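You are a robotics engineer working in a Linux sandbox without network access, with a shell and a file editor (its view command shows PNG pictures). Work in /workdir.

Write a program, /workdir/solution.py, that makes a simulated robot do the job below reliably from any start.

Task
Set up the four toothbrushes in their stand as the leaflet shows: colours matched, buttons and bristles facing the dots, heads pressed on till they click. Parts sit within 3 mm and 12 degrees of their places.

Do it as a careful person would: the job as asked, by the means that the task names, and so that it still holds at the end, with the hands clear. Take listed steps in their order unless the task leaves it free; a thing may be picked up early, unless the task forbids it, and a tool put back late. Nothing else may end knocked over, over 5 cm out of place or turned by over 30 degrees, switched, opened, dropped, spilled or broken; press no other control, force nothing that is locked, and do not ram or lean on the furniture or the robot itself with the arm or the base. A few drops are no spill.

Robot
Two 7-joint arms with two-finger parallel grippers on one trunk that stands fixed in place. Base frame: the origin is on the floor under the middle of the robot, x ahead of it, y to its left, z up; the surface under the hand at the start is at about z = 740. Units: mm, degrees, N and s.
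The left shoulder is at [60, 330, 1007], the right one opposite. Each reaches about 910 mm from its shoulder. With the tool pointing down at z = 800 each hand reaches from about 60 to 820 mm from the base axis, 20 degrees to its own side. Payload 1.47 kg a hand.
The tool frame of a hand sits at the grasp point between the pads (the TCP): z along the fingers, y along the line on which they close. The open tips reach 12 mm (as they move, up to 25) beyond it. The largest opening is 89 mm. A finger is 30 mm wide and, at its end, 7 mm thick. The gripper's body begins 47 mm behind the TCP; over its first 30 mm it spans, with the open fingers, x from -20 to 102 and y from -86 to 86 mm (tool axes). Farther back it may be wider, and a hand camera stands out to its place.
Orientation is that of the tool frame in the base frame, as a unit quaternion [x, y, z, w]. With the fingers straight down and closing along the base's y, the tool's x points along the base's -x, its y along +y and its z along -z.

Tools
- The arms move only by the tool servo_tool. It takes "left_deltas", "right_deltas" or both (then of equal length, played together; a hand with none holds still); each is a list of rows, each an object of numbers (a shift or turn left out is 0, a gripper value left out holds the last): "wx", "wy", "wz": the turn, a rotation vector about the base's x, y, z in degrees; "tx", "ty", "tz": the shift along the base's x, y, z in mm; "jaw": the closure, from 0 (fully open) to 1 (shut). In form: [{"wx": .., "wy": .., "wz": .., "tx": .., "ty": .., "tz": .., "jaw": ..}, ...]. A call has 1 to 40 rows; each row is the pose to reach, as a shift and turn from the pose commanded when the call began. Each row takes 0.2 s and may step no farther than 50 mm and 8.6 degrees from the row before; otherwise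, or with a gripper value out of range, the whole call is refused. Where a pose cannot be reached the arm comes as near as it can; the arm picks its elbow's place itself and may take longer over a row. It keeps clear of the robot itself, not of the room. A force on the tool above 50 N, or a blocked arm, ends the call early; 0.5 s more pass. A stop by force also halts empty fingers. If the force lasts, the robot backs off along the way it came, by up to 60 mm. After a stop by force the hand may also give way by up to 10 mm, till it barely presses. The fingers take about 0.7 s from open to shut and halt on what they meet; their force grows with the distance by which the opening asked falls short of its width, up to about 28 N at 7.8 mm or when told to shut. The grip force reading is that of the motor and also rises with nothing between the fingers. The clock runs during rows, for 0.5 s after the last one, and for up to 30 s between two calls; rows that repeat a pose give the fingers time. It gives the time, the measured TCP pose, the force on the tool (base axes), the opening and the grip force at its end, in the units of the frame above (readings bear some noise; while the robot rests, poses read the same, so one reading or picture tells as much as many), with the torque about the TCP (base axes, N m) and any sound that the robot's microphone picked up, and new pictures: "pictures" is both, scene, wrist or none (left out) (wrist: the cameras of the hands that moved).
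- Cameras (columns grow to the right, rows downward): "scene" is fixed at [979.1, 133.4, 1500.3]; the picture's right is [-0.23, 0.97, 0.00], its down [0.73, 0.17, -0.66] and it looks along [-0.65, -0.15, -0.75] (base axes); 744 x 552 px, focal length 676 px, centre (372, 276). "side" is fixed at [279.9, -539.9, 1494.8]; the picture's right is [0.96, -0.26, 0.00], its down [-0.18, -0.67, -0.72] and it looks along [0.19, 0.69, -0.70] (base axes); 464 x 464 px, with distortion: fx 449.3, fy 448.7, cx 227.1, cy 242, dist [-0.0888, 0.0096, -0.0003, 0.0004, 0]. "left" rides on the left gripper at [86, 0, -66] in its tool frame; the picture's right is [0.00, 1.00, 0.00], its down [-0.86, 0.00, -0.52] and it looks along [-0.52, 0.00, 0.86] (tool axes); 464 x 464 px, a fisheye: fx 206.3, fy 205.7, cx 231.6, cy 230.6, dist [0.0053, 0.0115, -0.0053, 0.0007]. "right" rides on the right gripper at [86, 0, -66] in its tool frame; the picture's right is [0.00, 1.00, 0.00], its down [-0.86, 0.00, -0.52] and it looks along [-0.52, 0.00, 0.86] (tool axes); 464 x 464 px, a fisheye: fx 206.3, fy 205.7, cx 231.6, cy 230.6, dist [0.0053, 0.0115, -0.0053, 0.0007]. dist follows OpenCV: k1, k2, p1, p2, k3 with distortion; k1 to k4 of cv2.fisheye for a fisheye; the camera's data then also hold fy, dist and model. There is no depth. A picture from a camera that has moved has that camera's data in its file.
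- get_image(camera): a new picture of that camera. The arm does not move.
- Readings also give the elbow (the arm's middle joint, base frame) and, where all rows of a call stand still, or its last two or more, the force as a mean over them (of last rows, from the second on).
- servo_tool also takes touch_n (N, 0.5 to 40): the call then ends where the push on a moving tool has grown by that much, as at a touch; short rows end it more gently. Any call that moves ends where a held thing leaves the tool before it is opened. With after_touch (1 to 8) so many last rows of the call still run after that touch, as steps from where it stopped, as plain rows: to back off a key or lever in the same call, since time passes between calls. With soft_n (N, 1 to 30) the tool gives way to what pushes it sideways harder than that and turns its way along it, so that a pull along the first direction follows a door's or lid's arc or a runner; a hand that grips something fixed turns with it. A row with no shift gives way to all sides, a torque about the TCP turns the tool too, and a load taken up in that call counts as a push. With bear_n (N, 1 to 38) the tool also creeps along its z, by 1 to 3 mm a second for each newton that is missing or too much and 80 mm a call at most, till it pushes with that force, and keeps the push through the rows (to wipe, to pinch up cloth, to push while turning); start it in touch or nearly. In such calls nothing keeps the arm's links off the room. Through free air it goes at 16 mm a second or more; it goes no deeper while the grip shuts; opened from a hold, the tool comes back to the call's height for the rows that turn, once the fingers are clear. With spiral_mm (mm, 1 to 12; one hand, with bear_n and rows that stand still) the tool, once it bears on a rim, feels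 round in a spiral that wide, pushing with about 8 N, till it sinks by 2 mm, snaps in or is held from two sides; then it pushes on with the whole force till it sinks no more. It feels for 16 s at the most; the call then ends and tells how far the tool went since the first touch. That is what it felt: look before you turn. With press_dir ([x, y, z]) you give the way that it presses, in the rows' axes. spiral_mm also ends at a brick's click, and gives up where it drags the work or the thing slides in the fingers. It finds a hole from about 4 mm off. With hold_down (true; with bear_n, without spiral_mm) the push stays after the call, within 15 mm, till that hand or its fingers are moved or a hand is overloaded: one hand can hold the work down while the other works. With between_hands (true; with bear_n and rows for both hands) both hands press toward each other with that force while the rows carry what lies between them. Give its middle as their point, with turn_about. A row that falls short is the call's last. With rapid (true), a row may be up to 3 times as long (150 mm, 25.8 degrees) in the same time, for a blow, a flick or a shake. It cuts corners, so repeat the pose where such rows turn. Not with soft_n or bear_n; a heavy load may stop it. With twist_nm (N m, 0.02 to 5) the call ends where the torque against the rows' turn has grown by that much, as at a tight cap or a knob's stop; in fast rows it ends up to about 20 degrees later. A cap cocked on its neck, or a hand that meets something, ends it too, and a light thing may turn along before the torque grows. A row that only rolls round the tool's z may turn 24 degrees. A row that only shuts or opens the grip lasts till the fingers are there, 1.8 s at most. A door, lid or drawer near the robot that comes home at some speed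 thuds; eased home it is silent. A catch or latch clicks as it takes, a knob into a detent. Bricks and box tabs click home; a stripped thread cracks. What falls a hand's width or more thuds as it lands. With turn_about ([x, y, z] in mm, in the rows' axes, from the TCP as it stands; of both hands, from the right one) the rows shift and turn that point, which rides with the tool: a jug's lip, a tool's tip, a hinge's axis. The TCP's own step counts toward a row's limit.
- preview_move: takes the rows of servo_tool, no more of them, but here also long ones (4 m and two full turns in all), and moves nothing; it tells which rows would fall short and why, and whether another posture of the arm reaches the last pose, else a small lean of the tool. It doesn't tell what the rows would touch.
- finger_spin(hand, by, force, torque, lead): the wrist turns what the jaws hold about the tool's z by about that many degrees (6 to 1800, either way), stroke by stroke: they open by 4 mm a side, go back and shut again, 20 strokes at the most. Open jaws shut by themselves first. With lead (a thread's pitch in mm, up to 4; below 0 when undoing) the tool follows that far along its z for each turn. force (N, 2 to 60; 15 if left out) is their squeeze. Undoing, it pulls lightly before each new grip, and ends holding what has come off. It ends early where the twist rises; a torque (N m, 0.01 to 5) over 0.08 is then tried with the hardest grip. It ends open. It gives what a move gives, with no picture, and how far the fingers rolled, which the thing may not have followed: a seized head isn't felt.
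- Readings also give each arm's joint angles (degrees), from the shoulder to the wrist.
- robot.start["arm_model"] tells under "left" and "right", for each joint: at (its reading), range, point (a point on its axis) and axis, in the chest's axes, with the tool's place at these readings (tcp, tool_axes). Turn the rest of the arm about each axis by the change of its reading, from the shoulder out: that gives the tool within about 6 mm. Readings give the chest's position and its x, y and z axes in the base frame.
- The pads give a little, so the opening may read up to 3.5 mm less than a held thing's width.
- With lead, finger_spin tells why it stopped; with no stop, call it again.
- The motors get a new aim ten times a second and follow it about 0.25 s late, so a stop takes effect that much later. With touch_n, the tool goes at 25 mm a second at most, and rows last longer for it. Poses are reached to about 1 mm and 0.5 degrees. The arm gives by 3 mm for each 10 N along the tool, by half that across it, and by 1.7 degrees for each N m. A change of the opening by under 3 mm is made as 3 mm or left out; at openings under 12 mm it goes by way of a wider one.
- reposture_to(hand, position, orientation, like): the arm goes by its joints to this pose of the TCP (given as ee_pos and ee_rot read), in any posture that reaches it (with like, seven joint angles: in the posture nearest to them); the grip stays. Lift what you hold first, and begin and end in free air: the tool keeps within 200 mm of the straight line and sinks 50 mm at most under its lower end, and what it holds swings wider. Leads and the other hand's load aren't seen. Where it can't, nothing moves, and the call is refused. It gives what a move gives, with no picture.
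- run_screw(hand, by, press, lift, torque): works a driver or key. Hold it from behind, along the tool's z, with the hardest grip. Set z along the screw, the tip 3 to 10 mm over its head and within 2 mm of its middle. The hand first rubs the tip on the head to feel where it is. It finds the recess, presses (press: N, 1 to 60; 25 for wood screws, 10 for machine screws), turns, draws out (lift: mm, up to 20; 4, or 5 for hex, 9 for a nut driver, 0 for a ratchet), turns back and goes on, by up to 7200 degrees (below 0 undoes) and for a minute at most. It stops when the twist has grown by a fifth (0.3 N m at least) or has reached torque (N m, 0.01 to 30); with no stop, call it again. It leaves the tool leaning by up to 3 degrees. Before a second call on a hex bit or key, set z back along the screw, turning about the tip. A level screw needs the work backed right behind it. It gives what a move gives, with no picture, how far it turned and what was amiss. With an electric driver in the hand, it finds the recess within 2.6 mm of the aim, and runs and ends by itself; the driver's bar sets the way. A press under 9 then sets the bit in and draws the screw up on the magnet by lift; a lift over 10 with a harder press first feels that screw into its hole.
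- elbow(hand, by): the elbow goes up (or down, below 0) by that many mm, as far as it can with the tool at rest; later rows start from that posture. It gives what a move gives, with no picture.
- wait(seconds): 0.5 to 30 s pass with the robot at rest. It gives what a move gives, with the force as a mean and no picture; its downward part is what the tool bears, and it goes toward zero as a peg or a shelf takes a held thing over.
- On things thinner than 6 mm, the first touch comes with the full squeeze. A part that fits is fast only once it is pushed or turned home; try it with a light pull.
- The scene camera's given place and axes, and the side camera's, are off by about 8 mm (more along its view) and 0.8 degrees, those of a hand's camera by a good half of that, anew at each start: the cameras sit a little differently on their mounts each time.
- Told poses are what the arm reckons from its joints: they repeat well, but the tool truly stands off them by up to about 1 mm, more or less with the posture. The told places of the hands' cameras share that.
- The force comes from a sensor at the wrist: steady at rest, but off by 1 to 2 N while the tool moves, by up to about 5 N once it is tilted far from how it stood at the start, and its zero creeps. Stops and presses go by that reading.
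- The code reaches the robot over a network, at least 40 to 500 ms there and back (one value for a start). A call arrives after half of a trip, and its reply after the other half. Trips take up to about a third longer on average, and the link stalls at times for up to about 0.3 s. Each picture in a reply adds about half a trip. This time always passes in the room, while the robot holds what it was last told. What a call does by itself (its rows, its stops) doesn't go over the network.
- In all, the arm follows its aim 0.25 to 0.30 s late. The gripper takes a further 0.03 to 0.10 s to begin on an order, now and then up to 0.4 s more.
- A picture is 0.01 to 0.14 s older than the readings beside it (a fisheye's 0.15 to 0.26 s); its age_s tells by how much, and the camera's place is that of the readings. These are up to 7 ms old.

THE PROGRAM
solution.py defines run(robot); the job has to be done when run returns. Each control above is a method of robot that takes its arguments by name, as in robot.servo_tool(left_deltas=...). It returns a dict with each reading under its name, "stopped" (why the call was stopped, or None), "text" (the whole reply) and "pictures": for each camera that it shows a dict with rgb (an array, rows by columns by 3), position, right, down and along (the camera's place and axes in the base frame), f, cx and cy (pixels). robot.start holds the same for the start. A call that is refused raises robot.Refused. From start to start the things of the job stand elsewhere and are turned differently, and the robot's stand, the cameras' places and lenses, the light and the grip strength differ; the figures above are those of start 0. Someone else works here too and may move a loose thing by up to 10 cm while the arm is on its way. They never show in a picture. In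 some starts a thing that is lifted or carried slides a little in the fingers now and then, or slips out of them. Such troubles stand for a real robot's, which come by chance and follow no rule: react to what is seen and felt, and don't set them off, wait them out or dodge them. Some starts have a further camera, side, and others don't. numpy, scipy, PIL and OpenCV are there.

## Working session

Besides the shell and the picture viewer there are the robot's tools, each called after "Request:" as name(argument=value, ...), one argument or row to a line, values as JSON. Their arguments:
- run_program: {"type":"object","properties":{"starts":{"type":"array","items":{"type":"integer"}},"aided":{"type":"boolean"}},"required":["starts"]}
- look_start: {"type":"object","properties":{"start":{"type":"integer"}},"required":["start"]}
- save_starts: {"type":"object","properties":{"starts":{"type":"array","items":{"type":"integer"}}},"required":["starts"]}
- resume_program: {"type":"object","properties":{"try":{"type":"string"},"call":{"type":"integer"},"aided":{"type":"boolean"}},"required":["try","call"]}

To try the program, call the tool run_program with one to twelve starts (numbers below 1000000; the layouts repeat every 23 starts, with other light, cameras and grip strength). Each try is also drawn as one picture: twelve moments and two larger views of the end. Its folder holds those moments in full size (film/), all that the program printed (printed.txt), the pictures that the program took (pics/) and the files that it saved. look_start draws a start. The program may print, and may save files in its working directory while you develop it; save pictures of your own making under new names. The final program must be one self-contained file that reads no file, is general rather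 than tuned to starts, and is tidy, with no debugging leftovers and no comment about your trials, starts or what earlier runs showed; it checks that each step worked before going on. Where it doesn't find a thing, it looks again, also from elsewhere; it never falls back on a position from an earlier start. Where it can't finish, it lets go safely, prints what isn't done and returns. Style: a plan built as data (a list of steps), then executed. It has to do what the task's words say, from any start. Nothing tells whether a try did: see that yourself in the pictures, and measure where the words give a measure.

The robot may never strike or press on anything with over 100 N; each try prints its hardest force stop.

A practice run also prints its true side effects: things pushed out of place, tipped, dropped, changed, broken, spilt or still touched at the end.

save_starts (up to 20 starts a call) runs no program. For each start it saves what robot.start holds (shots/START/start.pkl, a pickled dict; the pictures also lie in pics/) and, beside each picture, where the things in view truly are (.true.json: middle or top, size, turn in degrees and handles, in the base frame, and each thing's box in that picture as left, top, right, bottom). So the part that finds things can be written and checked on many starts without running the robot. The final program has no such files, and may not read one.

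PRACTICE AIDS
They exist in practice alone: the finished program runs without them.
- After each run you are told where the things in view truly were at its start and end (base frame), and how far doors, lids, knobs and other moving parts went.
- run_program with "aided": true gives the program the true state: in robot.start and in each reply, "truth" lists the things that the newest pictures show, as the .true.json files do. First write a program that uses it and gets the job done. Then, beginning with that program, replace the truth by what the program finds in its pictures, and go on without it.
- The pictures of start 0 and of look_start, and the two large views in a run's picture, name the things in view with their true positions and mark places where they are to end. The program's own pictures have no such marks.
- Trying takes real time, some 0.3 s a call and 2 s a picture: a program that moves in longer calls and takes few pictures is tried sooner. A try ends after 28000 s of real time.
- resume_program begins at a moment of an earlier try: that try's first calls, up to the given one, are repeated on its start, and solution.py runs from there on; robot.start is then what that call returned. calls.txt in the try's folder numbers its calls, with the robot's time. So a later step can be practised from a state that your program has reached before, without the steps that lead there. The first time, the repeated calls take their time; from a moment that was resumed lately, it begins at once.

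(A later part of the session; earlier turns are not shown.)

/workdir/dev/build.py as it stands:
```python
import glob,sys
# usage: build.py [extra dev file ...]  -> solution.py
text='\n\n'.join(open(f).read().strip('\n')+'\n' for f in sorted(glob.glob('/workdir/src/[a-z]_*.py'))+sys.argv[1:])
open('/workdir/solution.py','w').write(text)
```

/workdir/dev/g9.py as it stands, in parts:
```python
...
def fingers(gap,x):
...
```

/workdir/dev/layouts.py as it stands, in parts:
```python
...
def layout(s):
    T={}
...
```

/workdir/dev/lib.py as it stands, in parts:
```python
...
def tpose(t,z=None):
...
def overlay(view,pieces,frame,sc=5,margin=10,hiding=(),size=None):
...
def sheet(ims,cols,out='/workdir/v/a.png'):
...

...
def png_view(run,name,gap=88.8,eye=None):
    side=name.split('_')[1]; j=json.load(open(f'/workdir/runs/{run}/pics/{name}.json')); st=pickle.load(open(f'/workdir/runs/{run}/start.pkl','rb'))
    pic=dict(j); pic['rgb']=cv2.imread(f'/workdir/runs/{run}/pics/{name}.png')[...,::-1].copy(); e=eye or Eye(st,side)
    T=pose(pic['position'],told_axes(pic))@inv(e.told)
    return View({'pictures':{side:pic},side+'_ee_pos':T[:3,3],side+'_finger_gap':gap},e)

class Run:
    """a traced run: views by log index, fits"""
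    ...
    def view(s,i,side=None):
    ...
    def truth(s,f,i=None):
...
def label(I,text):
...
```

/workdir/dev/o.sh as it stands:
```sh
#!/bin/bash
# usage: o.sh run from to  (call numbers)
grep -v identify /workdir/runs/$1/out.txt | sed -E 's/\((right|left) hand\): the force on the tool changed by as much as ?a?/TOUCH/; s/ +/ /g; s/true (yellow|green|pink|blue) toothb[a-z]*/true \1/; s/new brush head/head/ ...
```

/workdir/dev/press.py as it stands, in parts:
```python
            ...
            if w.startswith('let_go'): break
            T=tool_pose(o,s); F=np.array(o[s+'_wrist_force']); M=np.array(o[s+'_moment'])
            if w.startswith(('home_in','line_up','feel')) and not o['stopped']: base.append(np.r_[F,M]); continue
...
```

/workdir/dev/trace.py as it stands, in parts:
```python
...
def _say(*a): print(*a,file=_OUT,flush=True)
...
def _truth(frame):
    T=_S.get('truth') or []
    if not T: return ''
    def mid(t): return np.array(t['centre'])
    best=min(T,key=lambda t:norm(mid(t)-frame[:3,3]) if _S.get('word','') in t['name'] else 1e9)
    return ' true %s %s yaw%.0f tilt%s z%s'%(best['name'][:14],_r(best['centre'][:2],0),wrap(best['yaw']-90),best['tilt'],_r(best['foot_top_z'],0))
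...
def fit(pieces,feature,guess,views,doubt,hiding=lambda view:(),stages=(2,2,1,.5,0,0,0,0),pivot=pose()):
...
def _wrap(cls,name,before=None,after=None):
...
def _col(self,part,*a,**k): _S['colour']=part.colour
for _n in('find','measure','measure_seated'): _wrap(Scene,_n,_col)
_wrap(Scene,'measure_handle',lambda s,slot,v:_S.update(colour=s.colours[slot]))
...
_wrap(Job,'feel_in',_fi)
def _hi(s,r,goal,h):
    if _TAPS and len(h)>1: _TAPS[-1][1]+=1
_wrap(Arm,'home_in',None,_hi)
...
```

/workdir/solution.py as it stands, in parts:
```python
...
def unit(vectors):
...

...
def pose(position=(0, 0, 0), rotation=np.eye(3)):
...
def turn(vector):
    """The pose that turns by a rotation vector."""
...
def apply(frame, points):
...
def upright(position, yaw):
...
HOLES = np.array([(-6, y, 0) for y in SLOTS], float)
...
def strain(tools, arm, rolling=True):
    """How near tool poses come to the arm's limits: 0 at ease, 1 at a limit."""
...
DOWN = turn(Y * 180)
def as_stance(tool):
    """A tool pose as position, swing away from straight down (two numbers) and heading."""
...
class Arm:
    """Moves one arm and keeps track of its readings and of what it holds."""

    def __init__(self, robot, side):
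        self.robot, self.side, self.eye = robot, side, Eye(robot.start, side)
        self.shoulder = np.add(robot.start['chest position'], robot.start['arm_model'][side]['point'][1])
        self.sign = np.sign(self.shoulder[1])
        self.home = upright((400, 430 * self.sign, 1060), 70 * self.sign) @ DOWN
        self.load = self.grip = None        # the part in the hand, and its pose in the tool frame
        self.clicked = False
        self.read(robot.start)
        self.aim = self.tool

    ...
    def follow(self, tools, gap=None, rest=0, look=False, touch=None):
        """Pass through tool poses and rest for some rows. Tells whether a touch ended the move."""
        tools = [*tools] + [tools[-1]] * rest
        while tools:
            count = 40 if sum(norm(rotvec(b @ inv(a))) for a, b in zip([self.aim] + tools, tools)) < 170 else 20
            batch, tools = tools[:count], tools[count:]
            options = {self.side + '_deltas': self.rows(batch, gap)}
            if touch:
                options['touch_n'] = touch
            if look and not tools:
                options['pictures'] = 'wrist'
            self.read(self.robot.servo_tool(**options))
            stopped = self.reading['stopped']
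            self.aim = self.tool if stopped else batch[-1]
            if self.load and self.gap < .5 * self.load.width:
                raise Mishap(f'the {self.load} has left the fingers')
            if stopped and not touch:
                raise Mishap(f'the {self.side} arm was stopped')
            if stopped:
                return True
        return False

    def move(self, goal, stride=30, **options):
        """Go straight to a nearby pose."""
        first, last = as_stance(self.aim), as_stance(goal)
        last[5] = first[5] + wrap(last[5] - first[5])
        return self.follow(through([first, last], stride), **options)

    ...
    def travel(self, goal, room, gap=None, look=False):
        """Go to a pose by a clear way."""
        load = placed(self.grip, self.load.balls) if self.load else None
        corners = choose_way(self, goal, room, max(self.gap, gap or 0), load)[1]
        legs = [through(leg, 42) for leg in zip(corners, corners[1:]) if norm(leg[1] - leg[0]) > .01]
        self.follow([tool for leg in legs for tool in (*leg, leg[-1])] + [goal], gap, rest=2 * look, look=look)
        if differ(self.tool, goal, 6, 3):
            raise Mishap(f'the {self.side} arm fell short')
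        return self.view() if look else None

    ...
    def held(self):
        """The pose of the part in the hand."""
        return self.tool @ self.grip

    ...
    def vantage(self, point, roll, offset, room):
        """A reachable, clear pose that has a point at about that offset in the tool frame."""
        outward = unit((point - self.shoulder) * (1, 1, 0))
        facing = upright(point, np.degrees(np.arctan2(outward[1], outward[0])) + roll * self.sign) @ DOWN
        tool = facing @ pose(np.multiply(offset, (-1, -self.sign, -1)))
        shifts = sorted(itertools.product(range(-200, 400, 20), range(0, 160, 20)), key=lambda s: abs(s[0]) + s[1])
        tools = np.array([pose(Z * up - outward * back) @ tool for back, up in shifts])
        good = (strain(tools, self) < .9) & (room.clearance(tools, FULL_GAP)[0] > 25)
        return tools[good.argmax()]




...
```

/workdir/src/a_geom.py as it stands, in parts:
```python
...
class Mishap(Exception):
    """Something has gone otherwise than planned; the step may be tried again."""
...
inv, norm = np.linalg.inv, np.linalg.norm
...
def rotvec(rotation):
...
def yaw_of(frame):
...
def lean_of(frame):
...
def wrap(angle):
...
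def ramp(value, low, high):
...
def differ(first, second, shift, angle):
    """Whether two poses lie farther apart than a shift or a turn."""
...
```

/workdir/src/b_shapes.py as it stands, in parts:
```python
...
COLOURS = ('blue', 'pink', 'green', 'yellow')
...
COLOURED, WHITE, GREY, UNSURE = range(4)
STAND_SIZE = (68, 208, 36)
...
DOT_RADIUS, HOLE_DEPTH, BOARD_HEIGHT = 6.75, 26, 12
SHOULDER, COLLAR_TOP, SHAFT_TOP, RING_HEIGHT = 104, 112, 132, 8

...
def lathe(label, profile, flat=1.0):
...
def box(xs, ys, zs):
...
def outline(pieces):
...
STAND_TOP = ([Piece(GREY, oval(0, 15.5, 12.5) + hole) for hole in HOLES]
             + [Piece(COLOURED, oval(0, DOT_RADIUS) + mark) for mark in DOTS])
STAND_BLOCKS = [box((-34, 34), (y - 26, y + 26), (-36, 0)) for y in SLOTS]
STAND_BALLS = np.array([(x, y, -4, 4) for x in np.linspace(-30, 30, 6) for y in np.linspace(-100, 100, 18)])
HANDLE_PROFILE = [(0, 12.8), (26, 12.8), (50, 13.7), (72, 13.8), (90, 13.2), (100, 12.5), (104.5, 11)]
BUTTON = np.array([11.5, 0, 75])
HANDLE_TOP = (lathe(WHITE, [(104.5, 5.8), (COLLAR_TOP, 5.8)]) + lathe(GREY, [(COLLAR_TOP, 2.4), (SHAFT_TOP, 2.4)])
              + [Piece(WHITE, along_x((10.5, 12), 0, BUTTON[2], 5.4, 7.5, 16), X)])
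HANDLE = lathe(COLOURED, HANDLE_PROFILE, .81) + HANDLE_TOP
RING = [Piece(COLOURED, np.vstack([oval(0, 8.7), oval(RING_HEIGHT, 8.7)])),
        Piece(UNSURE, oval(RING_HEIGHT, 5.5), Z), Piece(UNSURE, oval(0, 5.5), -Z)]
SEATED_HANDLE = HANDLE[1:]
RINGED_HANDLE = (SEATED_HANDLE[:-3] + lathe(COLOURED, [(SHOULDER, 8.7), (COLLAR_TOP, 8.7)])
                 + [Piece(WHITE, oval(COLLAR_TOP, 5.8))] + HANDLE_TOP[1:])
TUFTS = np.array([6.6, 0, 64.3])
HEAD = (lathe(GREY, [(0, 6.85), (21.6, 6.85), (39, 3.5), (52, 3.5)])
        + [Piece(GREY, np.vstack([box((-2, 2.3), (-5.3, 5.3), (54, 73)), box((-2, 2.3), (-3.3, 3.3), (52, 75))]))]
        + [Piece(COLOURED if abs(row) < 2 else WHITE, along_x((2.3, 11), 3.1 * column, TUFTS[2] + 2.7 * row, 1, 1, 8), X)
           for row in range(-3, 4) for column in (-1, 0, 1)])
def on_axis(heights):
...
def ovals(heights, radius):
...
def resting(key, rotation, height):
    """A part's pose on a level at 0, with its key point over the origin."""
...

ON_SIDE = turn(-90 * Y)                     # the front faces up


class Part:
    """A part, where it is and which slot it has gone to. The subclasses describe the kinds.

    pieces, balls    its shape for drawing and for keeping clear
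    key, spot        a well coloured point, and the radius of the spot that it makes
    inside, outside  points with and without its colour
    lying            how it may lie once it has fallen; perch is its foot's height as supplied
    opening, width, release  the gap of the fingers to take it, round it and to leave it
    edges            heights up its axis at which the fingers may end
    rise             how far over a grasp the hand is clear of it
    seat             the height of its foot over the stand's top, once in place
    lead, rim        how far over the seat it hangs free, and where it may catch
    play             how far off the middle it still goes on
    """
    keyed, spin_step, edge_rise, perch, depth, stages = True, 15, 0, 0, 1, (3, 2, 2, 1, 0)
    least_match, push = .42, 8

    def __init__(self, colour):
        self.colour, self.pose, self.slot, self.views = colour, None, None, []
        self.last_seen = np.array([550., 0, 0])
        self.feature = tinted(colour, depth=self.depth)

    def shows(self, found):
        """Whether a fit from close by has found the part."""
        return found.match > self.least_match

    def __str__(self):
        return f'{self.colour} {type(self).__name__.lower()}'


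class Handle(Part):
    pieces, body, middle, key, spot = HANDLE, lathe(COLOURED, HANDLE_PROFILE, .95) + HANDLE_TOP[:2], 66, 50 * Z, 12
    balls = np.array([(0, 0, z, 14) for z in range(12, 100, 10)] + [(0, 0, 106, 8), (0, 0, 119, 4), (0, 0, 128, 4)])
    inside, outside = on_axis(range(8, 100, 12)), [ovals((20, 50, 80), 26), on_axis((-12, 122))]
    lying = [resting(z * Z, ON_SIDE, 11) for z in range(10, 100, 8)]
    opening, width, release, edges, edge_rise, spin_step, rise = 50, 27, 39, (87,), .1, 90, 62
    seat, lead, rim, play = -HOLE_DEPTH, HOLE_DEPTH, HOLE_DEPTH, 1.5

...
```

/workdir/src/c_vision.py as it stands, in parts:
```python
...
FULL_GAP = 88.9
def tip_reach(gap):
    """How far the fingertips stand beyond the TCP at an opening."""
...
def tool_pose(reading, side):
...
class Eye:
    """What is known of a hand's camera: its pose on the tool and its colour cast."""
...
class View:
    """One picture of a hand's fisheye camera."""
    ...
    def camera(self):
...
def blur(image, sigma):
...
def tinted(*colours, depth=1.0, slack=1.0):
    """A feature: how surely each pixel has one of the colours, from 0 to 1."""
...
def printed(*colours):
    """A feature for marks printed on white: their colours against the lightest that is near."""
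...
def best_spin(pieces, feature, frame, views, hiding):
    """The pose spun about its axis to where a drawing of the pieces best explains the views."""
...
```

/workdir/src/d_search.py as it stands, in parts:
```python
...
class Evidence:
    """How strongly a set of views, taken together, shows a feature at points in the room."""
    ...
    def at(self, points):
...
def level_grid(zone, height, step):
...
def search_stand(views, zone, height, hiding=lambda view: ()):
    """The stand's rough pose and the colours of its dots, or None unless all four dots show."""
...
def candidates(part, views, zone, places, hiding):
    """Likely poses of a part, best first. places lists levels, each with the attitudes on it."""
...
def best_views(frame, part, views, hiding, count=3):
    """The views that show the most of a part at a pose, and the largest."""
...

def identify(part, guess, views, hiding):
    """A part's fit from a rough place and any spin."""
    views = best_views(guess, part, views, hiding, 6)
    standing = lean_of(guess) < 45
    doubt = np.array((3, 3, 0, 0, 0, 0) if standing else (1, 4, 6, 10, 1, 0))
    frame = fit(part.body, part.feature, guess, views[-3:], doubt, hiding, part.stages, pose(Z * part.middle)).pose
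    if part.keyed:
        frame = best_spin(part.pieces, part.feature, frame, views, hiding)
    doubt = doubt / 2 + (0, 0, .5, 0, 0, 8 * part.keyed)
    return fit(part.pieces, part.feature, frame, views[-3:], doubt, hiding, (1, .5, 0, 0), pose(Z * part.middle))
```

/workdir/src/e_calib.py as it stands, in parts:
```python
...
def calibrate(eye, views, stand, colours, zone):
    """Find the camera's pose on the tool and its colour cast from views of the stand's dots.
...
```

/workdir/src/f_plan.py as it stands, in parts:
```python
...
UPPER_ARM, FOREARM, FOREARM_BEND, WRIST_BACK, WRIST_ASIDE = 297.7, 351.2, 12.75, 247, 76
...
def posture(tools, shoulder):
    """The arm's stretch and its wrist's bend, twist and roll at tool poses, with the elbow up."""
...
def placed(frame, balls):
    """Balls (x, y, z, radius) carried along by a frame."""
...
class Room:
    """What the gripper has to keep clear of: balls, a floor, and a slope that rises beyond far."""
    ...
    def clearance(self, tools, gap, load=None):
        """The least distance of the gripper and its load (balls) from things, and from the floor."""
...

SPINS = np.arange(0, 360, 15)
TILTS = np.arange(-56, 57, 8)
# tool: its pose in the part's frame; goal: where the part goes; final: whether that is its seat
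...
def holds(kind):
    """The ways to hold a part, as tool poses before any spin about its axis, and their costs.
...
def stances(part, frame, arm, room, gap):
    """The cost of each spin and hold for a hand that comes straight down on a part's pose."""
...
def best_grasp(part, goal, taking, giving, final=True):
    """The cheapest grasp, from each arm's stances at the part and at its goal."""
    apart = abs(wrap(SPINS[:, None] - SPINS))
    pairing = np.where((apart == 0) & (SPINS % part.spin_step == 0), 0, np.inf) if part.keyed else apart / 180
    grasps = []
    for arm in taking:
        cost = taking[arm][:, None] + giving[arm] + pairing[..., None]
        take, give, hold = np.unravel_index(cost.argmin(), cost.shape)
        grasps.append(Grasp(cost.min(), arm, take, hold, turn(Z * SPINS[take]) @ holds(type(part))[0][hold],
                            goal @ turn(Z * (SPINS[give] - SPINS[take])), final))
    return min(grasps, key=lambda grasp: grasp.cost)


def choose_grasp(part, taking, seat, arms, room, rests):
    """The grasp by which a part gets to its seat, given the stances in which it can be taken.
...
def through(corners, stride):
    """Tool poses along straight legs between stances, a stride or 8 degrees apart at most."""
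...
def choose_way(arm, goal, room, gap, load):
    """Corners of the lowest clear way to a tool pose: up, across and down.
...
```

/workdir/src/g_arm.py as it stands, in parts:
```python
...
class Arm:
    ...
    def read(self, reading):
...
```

View /workdir/v/a.png

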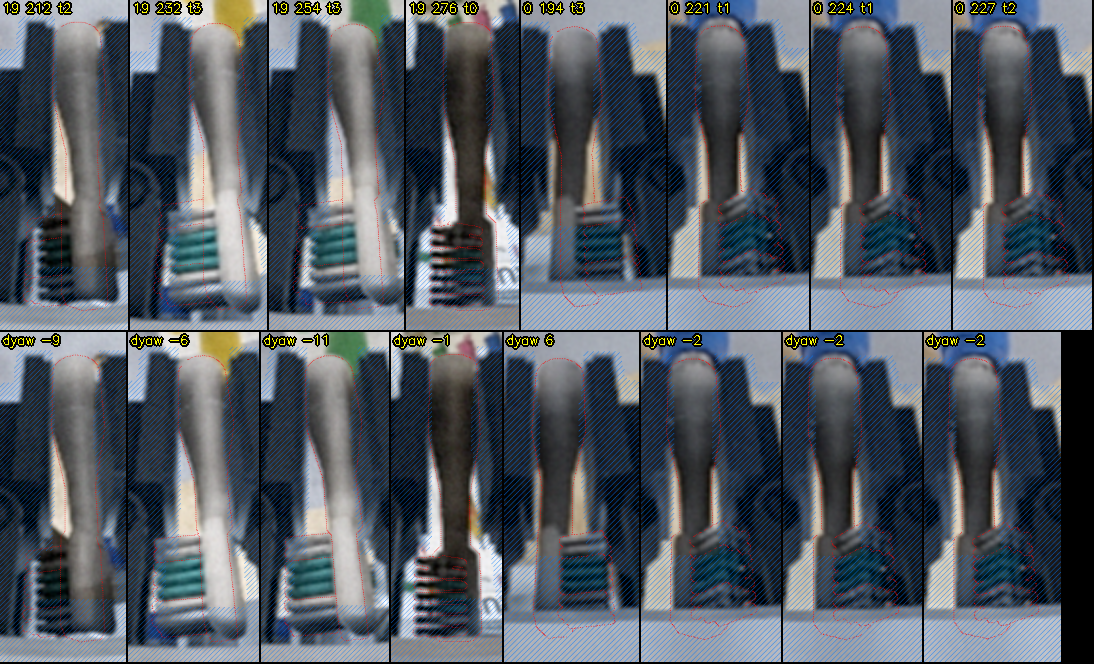

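```bash
cd /workdir && cat > /tmp/a.py <<'EOF'
exec(open('dev/lib.py').read())
ims=[]
R=Run('010_start0')
for f in R.fits:
    if f['name']=='HANDLE' and f['who']=='identify': print(f['colour'],f['views'],f['fit'][0][:3,3],yaw_of(f['fit'][0]),f['fit'][2:], wrap(R.truth(f,1)['yaw']-90))
T=[t for t in R.L[1][1]['truth'] if t['name'].startswith('green tooth')][0]
for i,(w,o) in enumerate(R.L[:58]):
    if o.get('pictures') and (i<14 or i>50):
        v=R.view(i); ims.append(label(overlay(v,HANDLE,tpose(T),sc=4,size=220,margin=6),f"{i}"))
sheet(ims,7)
EOF
python3 /tmp/a.py; dev/o.sh 010_start0 52 57
```

```text
blue [9, 3, 10] [415.93 162.84 752.06] -158.81344616019928 (np.float64(0.9351370063036033), np.float64(0.8886412121839521)) -158.0
pink [6, 9, 4] [574.83 239.21 752.78] 145.70526969383843 (np.float64(0.9116808205634396), np.float64(0.8522586039268346)) 147.0
green [9, 10, 11] [506.91 189.47 752.45] 179.41066317326863 (np.float64(0.8646252582383794), np.float64(0.8562273845089572)) 177.0
yellow [5, 3, 6] [445.37 245.12 752.08] -134.07111710868574 (np.float64(0.821717281139646), np.float64(0.8939248870855803)) -133.0
52 l t153 travel/take [506.9 189.7 927.0 -0.3 0.0 89.4] F[-0.5 0.1 -0.1] g49.6 
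 measure HANDLE [508.0 187.1 752.2] yaw2 lean0.0 d[0.2 -0.6 -0.3][0.0 0.0 2.9] m0.81 s0.83 true green [508 188] yaw177 tilt0 z[752 884]
53 l t158 travel/take [507.9 187.4 926.4 0.0 -0.3 -111.5] F[-0.6 0.7 -0.2] g49.6 
54 l t160 travel/take [508.0 187.4 926.6 0.1 -0.2 -87.7] F[-0.4 0.4 -0.2] g49.6 
 measure HANDLE [508.3 188.1 751.8] yaw2 lean0.0 d[-0.0 -0.0 -0.4][0.0 0.0 -0.5] m0.85 s0.81 true green [508 188] yaw177 tilt0 z[752 884]
55 l t162 take/run [507.8 188.3 917.4 0.1 -0.1 -88.2] F[-0.5 0.8 -0.3] g49.6 
56 l t165 take/run [508.2 188.5 864.0 0.1 -0.2 -88.2] F[-0.2 0.8 -0.1] g49.6 
 measure HANDLE [508.3 187.5 750.8] yaw3 lean0.0 d[-0.1 -0.7 -1.0][0.0 0.0 0.7] m0.89 s0.86 true green [508 188] yaw177 tilt0 z[752 884]
57 l t166 take [508.0 187.2 862.7 0.1 -0.1 -88.2] F[-0.4 0.7 0.1] g49.6 
```

View /workdir/v/a.png

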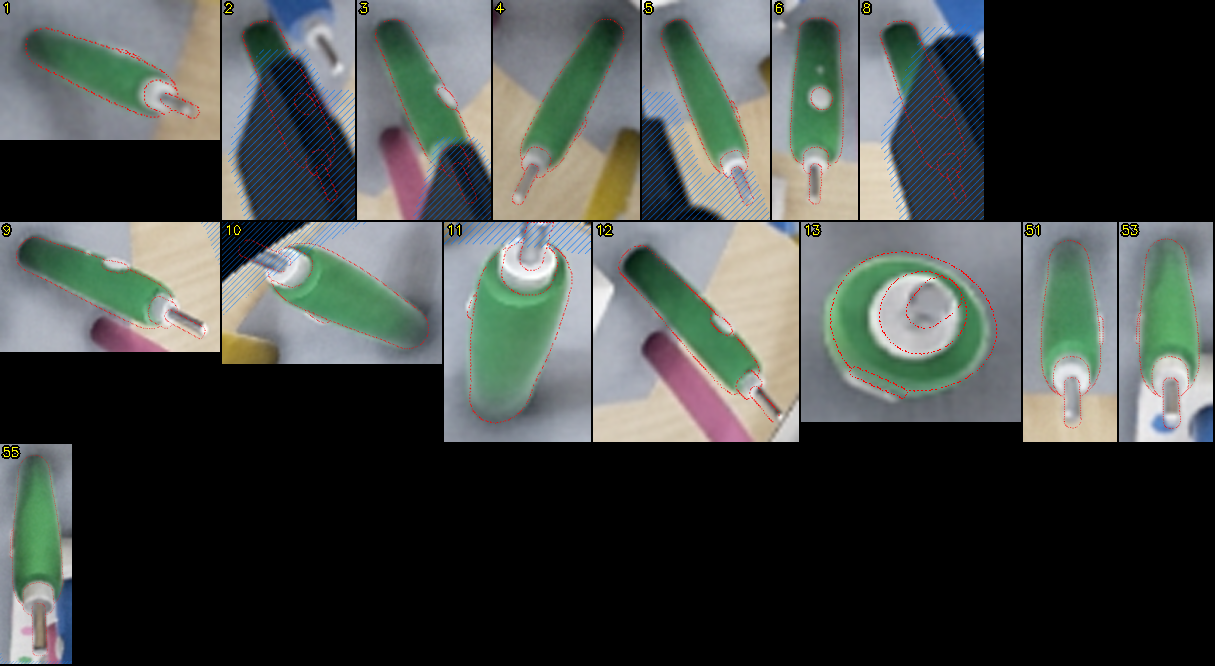

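```bash
cd /workdir && cat dev/layouts.py | head -30; cat > /tmp/a.py <<'EOF'
exec(open('dev/lib.py').read()); exec(open('dev/layouts.py').read())
class A: pass
arms=[]
for s in (1,-1):
    a=A(); a.shoulder=np.array([60,330*s,1007.]); arms.append(a)
for s in range(23):
    T=layout(s); st=[t for t in (T.values() if isinstance(T,dict) else T) if 'stand' in t['name']][0]; S=tpose(st,788); out=[]
    for h in HOLES:
        p=apply(S,h+Z*(955-788)); best=99
        for a in arms:
            ax=unit(np.cross(p-a.shoulder,Z))
            for tilt in range(0,40):
                tools=np.array([pose(p)@turn(ax*tilt)@turn(Z*hd)@DOWN@pose(-Z*24) for hd in range(0,360,30)])
                if strain(tools,a).min()<.95: best=min(best,tilt); break
        out.append(best)
    print(s,S[:2,3],int(yaw_of(S)),out,end=' | ')
EOF
python3 /tmp/a.py
cat > exp/elb.py <<'EOF'

def run(robot):
    np.set_printoptions(precision=1,suppress=True)
    side='right'
    a=Arm.__new__(Arm); a.robot=robot; a.side=side; a.load=None; a.clicked=False; a.read(robot.start); a.aim=a.tool
    def say(tag):
        o=a.reading
        print(tag,o['t'],as_stance(a.tool),np.round(o[side+'_joint angles']),o[side+'_elbow'],o['stopped'],[l for l in o['text'].splitlines() if ':' not in l[:20]][:3])
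    say('start')
    a.read(robot.elbow(hand=side,by=100)); say('elbow'); a.aim=a.tool
    a.read(robot.elbow(hand=side,by=100)); say('elbow'); a.aim=a.tool
    j=np.array(a.reading[side+'_joint angles']); like=[wrap(j[0]-180),-j[1],wrap(j[2]-180),*j[3:]]
    a.read(robot.reposture_to(hand=side,position=a.reading[side+'_ee_pos'],orientation=a.reading[side+'_ee_rot'],like=[float(x) for x in like])); say('repost'); a.aim=a.tool
    a.read(robot.elbow(hand=side,by=100)); say('elbow'); a.aim=a.tool
    a.move(upright((650,-100,960),-60)@DOWN); say('out')
    a.read(robot.elbow(hand=side,by=100)); say('elbow')
    a.follow([a.aim]); say('hold')
EOF
cat > dev/bx.py <<'EOF'
import glob,sys
t='\n\n'.join(open(f).read() for f in sorted(glob.glob('/workdir/src/[a-i]_*.py'))+sys.argv[1:])
open('/workdir/solution.py','w').write(t)
EOF
python3 dev/bx.py exp/elb.py
```

```text
import json,glob,numpy as np,pickle
def layout(s):
    T={}
    for f in glob.glob(f'/workdir/shots/{s}/pics/*.true.json'):
        d=json.load(open(f)); d=d if isinstance(d,list) else d.get('things',d)
        for t in d: T[(t['name'],tuple(t['centre']))]=t
    return list(T.values())
if __name__=='__main__':
    for s in range(23):
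        L=layout(s); g=lambda w:[t for t in L if w in t['name']]
        st=g('stand')[0]; h=g('green tooth')[0]
        print(s,'stand',st['centre'][:2],st['yaw'],'| gh',h['centre'][:2],h['yaw'],'| H',[(int(t['centre'][0]),int(t['centre'][1])) for t in sorted(g('handle'),key=lambda t:t['name'])],'R',[(int(t['centre'][0]),int(t['centre'][1])) for t in sorted(g('ring'),key=lambda t:t['name'])][::3],'B',[(int(t['centre'][0]),int(t['centre'][1])) for t in sorted(g('head'),key=lambda t:t['centre'][1])][::3], len(L))
    print(set(t['name'] for s in range(23) for t in layout(s)))
0 stand [525.0, 32.0] -93.0 | gh [508.0, 188.0] -93.0 | H [(417, 162), (508, 188), (576, 240), (446, 246)] R [(544, -189), (482, -126)] B [(389, -147), (399, 48)] 14
1 stand [695.0, -47.0] 149.0 | gh [656.0, 150.0] -88.0 | H [(568, 117), (656, 150), (719, 208), (589, 203)] R [(725, -223), (658, -165)] B [(567, -194), (560, 2)] 13
2 stand [634.0, -41.0] -133.0 | gh [632.0, 146.0] -96.0 | H [(539, 126), (632, 146), (702, 193), (573, 208)] R [(645, -233), (587, -166)] B [(493, -181), (514, 13)] 14
3 stand [619.0, 92.0] 55.0 | gh [593.0, 234.0] -93.0 | H [(502, 209), (593, 234), (661, 286), (531, 292)] R [(629, -143), (567, -80)] B [(474, -101), (484, 94)] 14
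4 stand [600.0, -46.0] -90.0 | gh [574.0, 108.0] -90.0 | H [(484, 78), (574, 108), (638, 164), (508, 163)] R [(632, -266), (566, -207)] B [(475, -233), (473, -38)] 14
5 stand [613.0, 78.0] -124.0 | gh [599.0, 243.0] -89.0 | H [(509, 212), (599, 243), (663, 299), (533, 297)] R [(658, -131), (592, -72)] B [(500, -98), (498, 97)] 14
6 stand [575.0, 34.0] -87.0 | gh [542.0, 187.0] -87.0 | H [(453, 153), (542, 187), (604, 246), (474, 239)] R [(616, -184), (548, -128)] B [(457, -158), (447, 37)] 14
7 stand [693.0, -34.0] -85.0 | gh [654.0, 118.0] -85.0 | H [(567, 80), (654, 118), (713, 179), (584, 167)] R [(743, -250), (673, -196)] B [(584, -230), (566, -35)] 14
8 stand [636.0, -7.0] -85.0 | gh [597.0, 145.0] -85.0 | H [(510, 106), (597, 145), (656, 205), (527, 193)] R [(686, -224), (616, -170)] B [(527, -204), (508, -9)] 14
9 stand [558.0, 78.0] -92.0 | gh [539.0, 234.0] -92.0 | H [(448, 207), (539, 234), (605, 287), (476, 291)] R [(580, -143), (517, -80)] B [(425, -103), (431, 93)] 14
10 stand [619.0, -24.0] 42.0 | gh [607.0, 147.0] -93.0 | H [(515, 122), (607, 147), (674, 199), (545, 205)] R [(643, -230), (581, -167)] B [(487, -188), (497, 7)] 14
11 stand [589.0, -23.0] -52.0 | gh [553.0, 120.0] -86.0 | H [(466, 84), (553, 120), (614, 180), (484, 170)] R [(635, -250), (566, -195)] B [(476, -227), (462, -32)] 14
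12 stand [545.0, 56.0] -92.0 | gh [525.0, 211.0] -92.0 | H [(434, 184), (525, 211), (592, 264), (462, 268)] R [(568, -165), (505, -103)] B [(412, -126), (418, 70)] 14
13 stand [555.0, -83.0] 140.0 | gh [512.0, 88.0] -88.0 | H [(424, 55), (512, 88), (575, 146), (445, 141)] R [(582, -284), (515, -227)] B [(424, -256), (416, -61)] 15
14 stand [565.0, 10.0] -90.0 | gh [541.0, 165.0] -90.0 | H [(451, 136), (541, 165), (607, 219), (477, 221)] R [(593, -210), (529, -150)] B [(437, -175), (438, 21)] 15
15 stand [614.0, -65.0] 91.0 | gh [606.0, 113.0] -91.0 | H [(515, 86), (606, 113), (672, 167), (542, 170)] R [(652, -263), (589, -201)] B [(496, -225), (500, -29)] 14
16 stand [523.0, -23.0] 85.0 | gh [539.0, 147.0] -88.0 | H [(450, 114), (539, 147), (602, 204), (472, 199)] R [(607, -226), (540, -168)] B [(449, -197), (442, -2)] 14
17 stand [593.0, 30.0] -88.0 | gh [562.0, 184.0] -88.0 | H [(473, 150), (562, 184), (625, 241), (495, 236)] R [(631, -189), (564, -131)] B [(473, -160), (465, 35)] 14
18 stand [553.0, 53.0] 146.0 | gh [535.0, 264.0] -93.0 | H [(443, 239), (535, 264), (603, 316), (473, 323)] R [(569, -113), (508, -50)] B [(414, -70), (425, 125)] 15
19 stand [685.0, -122.0] -89.0 | gh [658.0, 33.0] -89.0 | H [(569, 2), (658, 33), (723, 89), (593, 87)] R [(717, -342), (652, -282)] B [(560, -309), (558, -113)] 16
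20 stand [613.0, -135.0] -54.0 | gh [573.0, 44.0] -89.0 | H [(483, 13), (573, 44), (637, 99), (507, 98)] R [(631, -331), (566, -271)] B [(474, -298), (472, -102)] 14
21 stand [563.0, -44.0] 135.0 | gh [525.0, 122.0] -90.0 | H [(435, 92), (525, 122), (590, 177), (460, 177)] R [(582, -253), (516, -193)] B [(424, -219), (424, -23)] 15
22 stand [690.0, -18.0] -85.0 | gh [651.0, 134.0] -85.0 | H [(564, 96), (651, 134), (711, 194), (582, 183)] R [(739, -235), (669, -181)] B [(579, -214), (562, -19)] 16
{'new brush head', 'yellow toothbrush handle', 'grey work board', 'pink marker ring', 'toothbrush stand', 'green toothbrush handle', 'yellow marker ring', 'blue marker ring', 'green marker ring', 'boat funnel', 'toothbrush leaflet', 'blue toothbrush handle', 'funnel crown', 'pink toothbrush handle'}
0 [525.  32.] 177 [0, 0, 0, 0] | 1 [695. -47.] 59 [15, 9, 3, 0] | 2 [634. -41.] 137 [9, 2, 0, 0] | 3 [619.  92.] -35 [0, 0, 0, 0] | 4 [600. -46.] -180 [0, 0, 0, 0] | 5 [613.  78.] 146 [0, 0, 0, 0] | 6 [575.  34.] -177 [0, 0, 0, 0] | 7 [693. -34.] -175 [6, 10, 7, 4] | 8 [636.  -7.] -175 [0, 0, 0, 0] | 9 [558.  78.] 178 [0, 0, 0, 0] | 10 [619. -24.] -48 [0, 0, 0, 4] | 11 [589. -23.] -142 [0, 0, 0, 0] | 12 [545.  56.] 178 [0, 0, 0, 0] | 13 [555. -83.] 50 [0, 0, 0, 0] | 14 [565.  10.] -180 [0, 0, 0, 0] | 15 [614. -65.] 1 [0, 0, 0, 0] | 16 [523. -23.] -5 [0, 0, 0, 0] | 17 [593.  30.] -178 [0, 0, 0, 0] | 18 [553.  53.] 56 [0, 0, 0, 0] | 19 [ 685. -122.] -179 [6, 2, 0, 0] | 20 [ 613. -135.] -144 [0, 0, 0, 0] | 21 [563. -44.] 45 [0, 0, 0, 0] | 22 [690. -18.] -175 [5, 10, 7, 4] | 
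```

Request:
resume_program(
  try="010_start1",
  call=26,
)

```text
start 1: the program ran to its end; ended at 134 s after 7 calls; force stops 0; side effects: none; picture: runs/012_start1/film.png
truly, at the start (base frame, mm): toothbrush stand middle [695.0, -47.0, 770.0], turned 149.0 degrees; blue toothbrush handle middle [568.0, 117.0, 818.0], turned -63.0 degrees; blue marker ring middle [725.0, -223.0, 764.0], turned -88.0 degrees; pink toothbrush handle middle [719.0, 208.0, 818.0], turned -118.0 degrees; pink marker ring middle [660.0, -225.0, 764.0], turned -88.0 degrees; green toothbrush handle middle [656.0, 150.0, 818.0], turned -88.0 degrees; green marker ring middle [723.0, -163.0, 764.0], turned -88.0 degrees; yellow toothbrush handle middle [589.0, 203.0, 818.0], turned -38.0 degrees; yellow marker ring middle [658.0, -165.0, 764.0], turned -88.0 degrees; new brush head middle [560.0, 2.0, 789.0], turned -88.0 degrees; new brush head middle [562.0, -65.0, 789.0], turned -53.0 degrees; new brush head middle [565.0, -127.0, 789.0], turned -113.0 degrees; new brush head middle [567.0, -194.0, 789.0], turned -73.0 degrees
truly, at the end (base frame, mm): toothbrush stand middle [695.0, -47.0, 770.0], turned 149.0 degrees; blue toothbrush handle middle [759.0, -91.0, 828.0], turned 149.0 degrees; blue marker ring middle [725.0, -223.0, 764.0], turned -88.0 degrees; pink toothbrush handle middle [719.0, 208.0, 818.0], turned -118.0 degrees; pink marker ring middle [660.0, -225.0, 764.0], turned -88.0 degrees; green toothbrush handle middle [656.0, 150.0, 818.0], turned -88.0 degrees; green marker ring middle [723.0, -163.0, 764.0], turned -88.0 degrees; yellow toothbrush handle middle [589.0, 203.0, 818.0], turned -38.0 degrees; yellow marker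 ring middle [658.0, -165.0, 764.0], turned -88.0 degrees; new brush head middle [560.0, 2.0, 789.0], turned -88.0 degrees; new brush head middle [562.0, -65.0, 789.0], turned -53.0 degrees; new brush head middle [565.0, -127.0, 789.0], turned -113.0 degrees; new brush head middle [567.0, -194.0, 789.0], turned -73.0 degrees; grey work board middle [642.0, -15.0, 753.0], turned -88.0 degrees; toothbrush leaflet middle [938.0, -118.0, 873.0], turned -97.0 degrees; funnel crown middle [565.0, 611.0, 746.0], turned -90.0 degrees
start 119.4 [ 400.1 -430.  1060.2   -0.2   -0.   -70. ] [ 122.   30. -148.  125.   16.   82. -142.] [26.9, -222.9, 1283.1] None ["right joints allow a turn about the tool's z of: [360.0, -40.0]"]
elbow 120.7 [ 400.3 -429.9 1060.1   -0.2   -0.   -70. ] [ 132.   27. -155.  125.   11.   80. -137.] [15.1, -247.0, 1289.0] None ['right hand out of reach, approached as far as the arm can: row 1']
elbow 122.1 [ 400.3 -430.  1059.9   -0.2   -0.   -70. ] [ 151.   25. -170.  125.    4.   79. -130.] [-1.9, -285.0, 1295.0] None ['right hand out of reach, approached as far as the arm can: row 1']
repost 126.8 [ 400.6 -430.4 1060.3    0.1   -0.1  -70. ] [ -26.  -24.    8.  125.    3.   79. -130.] [-3.0, -290.9, 1294.9] None []
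elbow 127.9 [ 400.6 -430.3 1060.4    0.1   -0.1  -70. ] [ -26.  -24.    8.  125.    3.   79. -130.] [-3.0, -290.9, 1294.9] None ['right hand out of reach, approached as far as the arm can: row 1']
out 131.7 [ 650.3 -100.2  960.3   -0.6   -0.1  -60.4] [  4.  36.  26.  71. -16.  77. -90.] [269.2, -291.1, 1215.0] None ["right joints allow a turn about the tool's z of: [280.0, -90.0]"]
elbow 133.0 [649.7 -99.8 959.8  -0.4  -0.  -59.7] [ 12.  34.  14.  71.  -9.  75. -94.] [261.0, -274.9, 1220.0] None ['right hand out of reach, approached as far as the arm can: row 1']
hold 134.0 [649.6 -99.8 959.7  -0.4  -0.  -59.7] [ 12.  34.  15.  71.  -9.  75. -94.] [261.0, -274.9, 1220.0] None ["right joints allow a turn about the tool's z of: [290.0, -90.0]"]
```

```bash
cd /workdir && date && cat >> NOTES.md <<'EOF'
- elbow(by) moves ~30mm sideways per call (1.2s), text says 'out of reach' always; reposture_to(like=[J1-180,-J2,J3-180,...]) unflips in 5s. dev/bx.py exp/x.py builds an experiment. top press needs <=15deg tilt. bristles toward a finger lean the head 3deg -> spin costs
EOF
python3 - <<'EOF'
import re
def sub(path,a,b,n=1):
    t=open(path).read(); assert t.count(a)>=1,(path,a); open(path,'w').write(t.replace(a,b) if n==0 else t.replace(a,b,n))
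B='src/b_shapes.py'
t=open(B).read()
t=t[:t.index("ON_SIDE = ")]+'''ON_SIDE = turn(-90 * Y)                     # the front faces up
SPINS = np.arange(0, 360, 15)               # of a grasp about a part's axis; at 0 the camera is in front


class Part:
    """A part, where it is and how far it has got. The subclasses describe the kinds.

    pieces, body, balls      its shape for drawing, the same without its front, and for keeping clear
    middle                   the height of its middle
    key, spot, depth         a well coloured point, the radius of its spot and how deep the colour is
    inside, outside          points with and without its colour
    lying, perch             how it may lie once it has fallen, and its foot's height as supplied
    opening, width, release  the gap of the fingers to take it, round it and to leave it
    edges, edge_rise         heights at which the fingers may end, and the rise for each degree of tilt
    spin_costs               how bad each spin of the grasp is
    rise                     how far over a grasp the hand is clear of it
    play_in_hand             how far it is likely to have shifted and turned in the fingers
    seat                     the height of its foot over the stand's top, once in place
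    lead, rim                how far over the seat it hangs free, and where it may catch
    play                     how far off the middle it still goes on
    push, short              the force to push it on with, and how far over the seat it is let go
    """
    keyed, edge_rise, perch, depth, stages = True, 0, 0, 1, (3, 2, 2, 1, 0)
    least_match, push, short = .42, 7, 0

    def __init__(self, colour):
        self.colour, self.feature = colour, tinted(colour, depth=self.depth)
        self.pose, self.last_seen = None, np.array([550., 0, 0])
        self.slot, self.finished = None, False

    def shows(self, found):
        """Whether a fit from close by has found the part."""
        return found.match > self.least_match

    def turn_shows(self, frame, views):
        """Whether any of the views can tell how the part is turned about its axis."""
        return self.keyed

    def lose(self):
        if self.pose is not None:
            self.last_seen = self.pose[:3, 3]
        self.pose, self.slot, self.finished = None, None, False

    def __str__(self):
        return f'{self.colour} {type(self).__name__.lower()}'


class Handle(Part):
    pieces, body, middle, key, spot = HANDLE, lathe(COLOURED, HANDLE_PROFILE, .95) + HANDLE_TOP[:2], 66, 50 * Z, 12
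    balls = np.array([(0, 0, z, 14) for z in range(12, 100, 10)] + [(0, 0, 106, 8), (0, 0, 119, 4), (0, 0, 128, 4)])
    inside, outside = on_axis(range(8, 100, 12)), [ovals((20, 50, 80), 26), on_axis((-12, 122))]
    lying = [resting(z * Z, ON_SIDE, 11) for z in range(10, 100, 8)]
    opening, width, release, edges, edge_rise, rise = 50, 27, 39, (87,), .1, 62
    spin_costs = np.where(SPINS % 90, np.inf, .3 * (SPINS > 0))
    play_in_hand = (1, 0, 1, 0, 0, 0)
    seat, lead, rim, play = -HOLE_DEPTH, HOLE_DEPTH, HOLE_DEPTH, 1.5

    def turn_shows(self, frame, views):
        return any(unit(apply(inv(frame), view.camera[:3, 3])[:2])[0] > .45 for view in views)


class Ring(Part):
    pieces, body, middle, key, spot, depth = RING, RING, 4, 5 * Z, 13, .8
    balls = np.array([(0, 0, 4, 9.5)])
    inside, outside = ovals((3, 7), 7.3), [ovals((4,), 17), on_axis((25, 35, 45))]
    lying, perch = [resting(4 * Z, ON_SIDE, 8.7)], 8
    opening, width, release, edges, edge_rise, rise, keyed = 35, 17.3, 27, (1,), 1 / 16, 58, False
    play_in_hand = (1, .4, .4, 0, 0, 0)
    seat, lead, rim, play = SHOULDER - HOLE_DEPTH, SHAFT_TOP - SHOULDER, RING_HEIGHT, 1.1


class Head(Part):
    pieces, body, middle, key, spot, depth = HEAD, HEAD[:3], 30, TUFTS, 6, .45
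    balls = np.array([(0, 0, z, 7) for z in (6, 15, 24)] + [(0, 0, z, 5) for z in (33, 41, 49)]
                     + [(4, 0, z, 9) for z in (59, 68)])
    inside, outside = box((4, 9), (-2.5, 2.5), (62, 66)), [ovals((64,), 22)]
    lying = [resting(TUFTS, ON_SIDE @ turn(Z * roll), 6.85) for roll in (-100, -50, 0, 50, 100)]
    opening, width, release, edges, rise = 35, 13.7, 30, (9, 13, 16), 80
    spin_costs = np.interp(abs(wrap(SPINS)), (15, 30, 45, 135, 150, 180), (0, .5, 8, 8, 1.5, 1))  # bristles off the pads
    play_in_hand = (1, .4, .4, .7, 1, 3)
    seat, lead, rim, play = COLLAR_TOP - HOLE_DEPTH, SHAFT_TOP - COLLAR_TOP, SHAFT_TOP - COLLAR_TOP, .7
    least_match, stages, push, short = .25, (0, 0, 0, 0), 16, 8

    def shows(self, found):
        return found.sharp > .4
'''
t=t.replace("SHOULDER, COLLAR_TOP, SHAFT_TOP, RING_HEIGHT = 104, 112, 132, 8","SHOULDER, COLLAR_TOP, SHAFT_TOP, RING_HEIGHT, HEAD_HEIGHT = 104, 112, 132, 8, 75")
open(B,'w').write(t)
F='src/f_plan.py'
sub(F,"SPINS = np.arange(0, 360, 15)\n","")
sub(F,"np.where((apart == 0) & (SPINS % part.spin_step == 0), 0, np.inf) if part.keyed","np.where(apart == 0, part.spin_costs, np.inf) if part.keyed")
D='src/d_search.py'
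t=open(D).read()
t=t[:t.index("def identify")]+'''def identify(part, guess, views, hiding):
    """A part's fit from a rough place and any spin."""
    views, pivot = best_views(guess, part, views, hiding, 10), pose(Z * part.middle)
    doubt = np.array((3, 3, 0, 0, 0, 0) if lean_of(guess) < 45 else (1, 4, 6, 10, 1, 0))
    frame = fit(part.body, part.feature, guess, views[-3:], doubt, hiding, part.stages, pivot).pose
    if part.keyed:
        frame = best_spin(part.pieces, part.feature, frame, views, hiding)
    views = views[-3:] + [view for view in views[:-3] if part.turn_shows(frame, [view])][-2:]
    doubt = doubt / 2 + (0, 0, .5, 0, 0, 8 * part.turn_shows(frame, views))
    return fit(part.pieces, part.feature, frame, views, doubt, hiding, (1, .5, 0, 0), pivot)
'''
open(D,'w').write(t)
EOF
cat > src/g_arm.py <<'EOF'
# ---------------------------------------------------------------------------------------- an arm

ARM_STIFFNESS = 1.3                         # N for each mm by which the aim lies beyond the tool
TOOL_GIVE = .03                             # mm for each N that the readings don't show


class Arm:
    """Moves one arm and keeps track of its readings and of what it holds."""

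    def __init__(self, robot, side):
        self.robot, self.side, self.eye = robot, side, Eye(robot.start, side)
        self.shoulder = np.add(robot.start['chest position'], robot.start['arm_model'][side]['point'][1])
        self.sign = np.sign(self.shoulder[1])
        self.home = upright((400, 430 * self.sign, 1060), 70 * self.sign) @ DOWN
        self.load = self.grip = None        # the part in the hand, and its pose in the tool frame
        self.clicked = False
        self.read(robot.start)
        self.aim = self.tool

    def read(self, reading):
        self.reading, self.tool = reading, tool_pose(reading, self.side)
        self.gap, self.force = reading[self.side + '_finger_gap'], np.array(reading[self.side + '_wrist_force'])
        self.joints, self.elbow = reading[self.side + '_joint angles'], np.array(reading[self.side + '_elbow'])
        self.roll = self.joints[6] + 180
        self.clicked |= any(sound in str(reading.get('heard')) for sound in ('snap', 'click'))

    @property
    def held(self):
        """The pose of the part in the hand."""
        return self.tool @ self.grip

    @property
    def emptied(self):
        return self.load is not None and self.gap < .5 * self.load.width

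    @property
    def twisted(self):
        """Whether the shoulder has wound itself toward the ends of its joints."""
        return max(abs(self.joints[0]), abs(self.joints[2])) > 120

    def rows(self, tools, gap=None):
        jaw = {} if gap is None else dict(jaw=float(np.clip(1 - gap / FULL_GAP, 0, 1)))
        changes = [np.r_[tool[:3, 3] - self.aim[:3, 3], rotvec(tool @ inv(self.aim))] for tool in tools]
        return [dict(zip(('tx', 'ty', 'tz', 'wx', 'wy', 'wz'), change.tolist()), **jaw) for change in changes]

    def follow(self, tools, gap=None, rest=0, look=False, touch=None):
        """Pass through tool poses and rest for some rows. Tells whether a touch ended the move."""
        tools = [*tools] + [tools[-1]] * rest
        while tools:
            count = 40 if sum(norm(rotvec(b @ inv(a))) for a, b in zip([self.aim] + tools, tools)) < 170 else 20
            batch, tools = tools[:count], tools[count:]
            options = {self.side + '_deltas': self.rows(batch, gap)}
            if touch:
                options['touch_n'] = touch
            if look and not tools:
                options['pictures'] = 'wrist'
            self.read(self.robot.servo_tool(**options))
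            stopped = self.reading['stopped']
            short = differ(self.tool, batch[-1], 3 + norm(self.force), 3 + norm(self.force) / 5)
            self.aim = self.tool if stopped or short else batch[-1]
            if self.emptied:
                raise Mishap(f'the {self.load} has left the fingers')
            if stopped and touch:
                return True
            if stopped or short:
                raise Mishap(f'the {self.side} arm did not get through')
        return False

    def move(self, goal, stride=30, **options):
        """Go straight to a nearby pose."""
        first, last = as_stance(self.aim), as_stance(goal)
        last[5] = first[5] + wrap(last[5] - first[5])
        return self.follow(through([first, last], stride), **options)

    def shift(self, change, **options):
        return self.move(pose(change) @ self.aim, **options)

    def raise_elbow(self):
        """Keep the elbow up, where the planning takes it to be."""
        left = unit(np.cross(Z, apply(self.tool, -WRIST_BACK * Z) - self.shoulder))
        for _ in range(4):
            height = self.elbow[2]
            if abs((self.elbow - self.shoulder) @ left) > 75:
                self.read(self.robot.elbow(hand=self.side, by=100))
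                self.aim = self.tool
            if self.elbow[2] < height + 1:
                break

    def untwist(self):
        """Take the posture that has the same elbow and the shoulder turned the other way."""
        swing, lift, twist, *rest = self.joints
        self.read(self.robot.reposture_to(hand=self.side, position=self.reading[self.side + '_ee_pos'],
                                          orientation=self.reading[self.side + '_ee_rot'],
                                          like=[wrap(swing + 180), -lift, wrap(twist + 180), *rest]))
        self.aim = self.tool

    def travel(self, goal, room, gap=None, look=False):
        """Go to a pose by a clear way."""
        self.raise_elbow()
        load = placed(self.grip, self.load.balls) if self.load else None
        corners = choose_way(self, goal, room, max(self.gap, gap or 0), load)[1]
        legs = [through(leg, 42) for leg in zip(corners, corners[1:]) if norm(leg[1] - leg[0]) > .01]
        self.follow([tool for leg in legs for tool in (*leg, leg[-1])] + [goal], gap, rest=2 * look, look=look)
        return self.view() if look else None

    def view(self):
        view = View(self.reading, self.eye)
        if self.load:
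            view.held = [apply(view.tool @ self.grip, outline(self.load.pieces))]
        return view

    def home_in(self, goal, heights):
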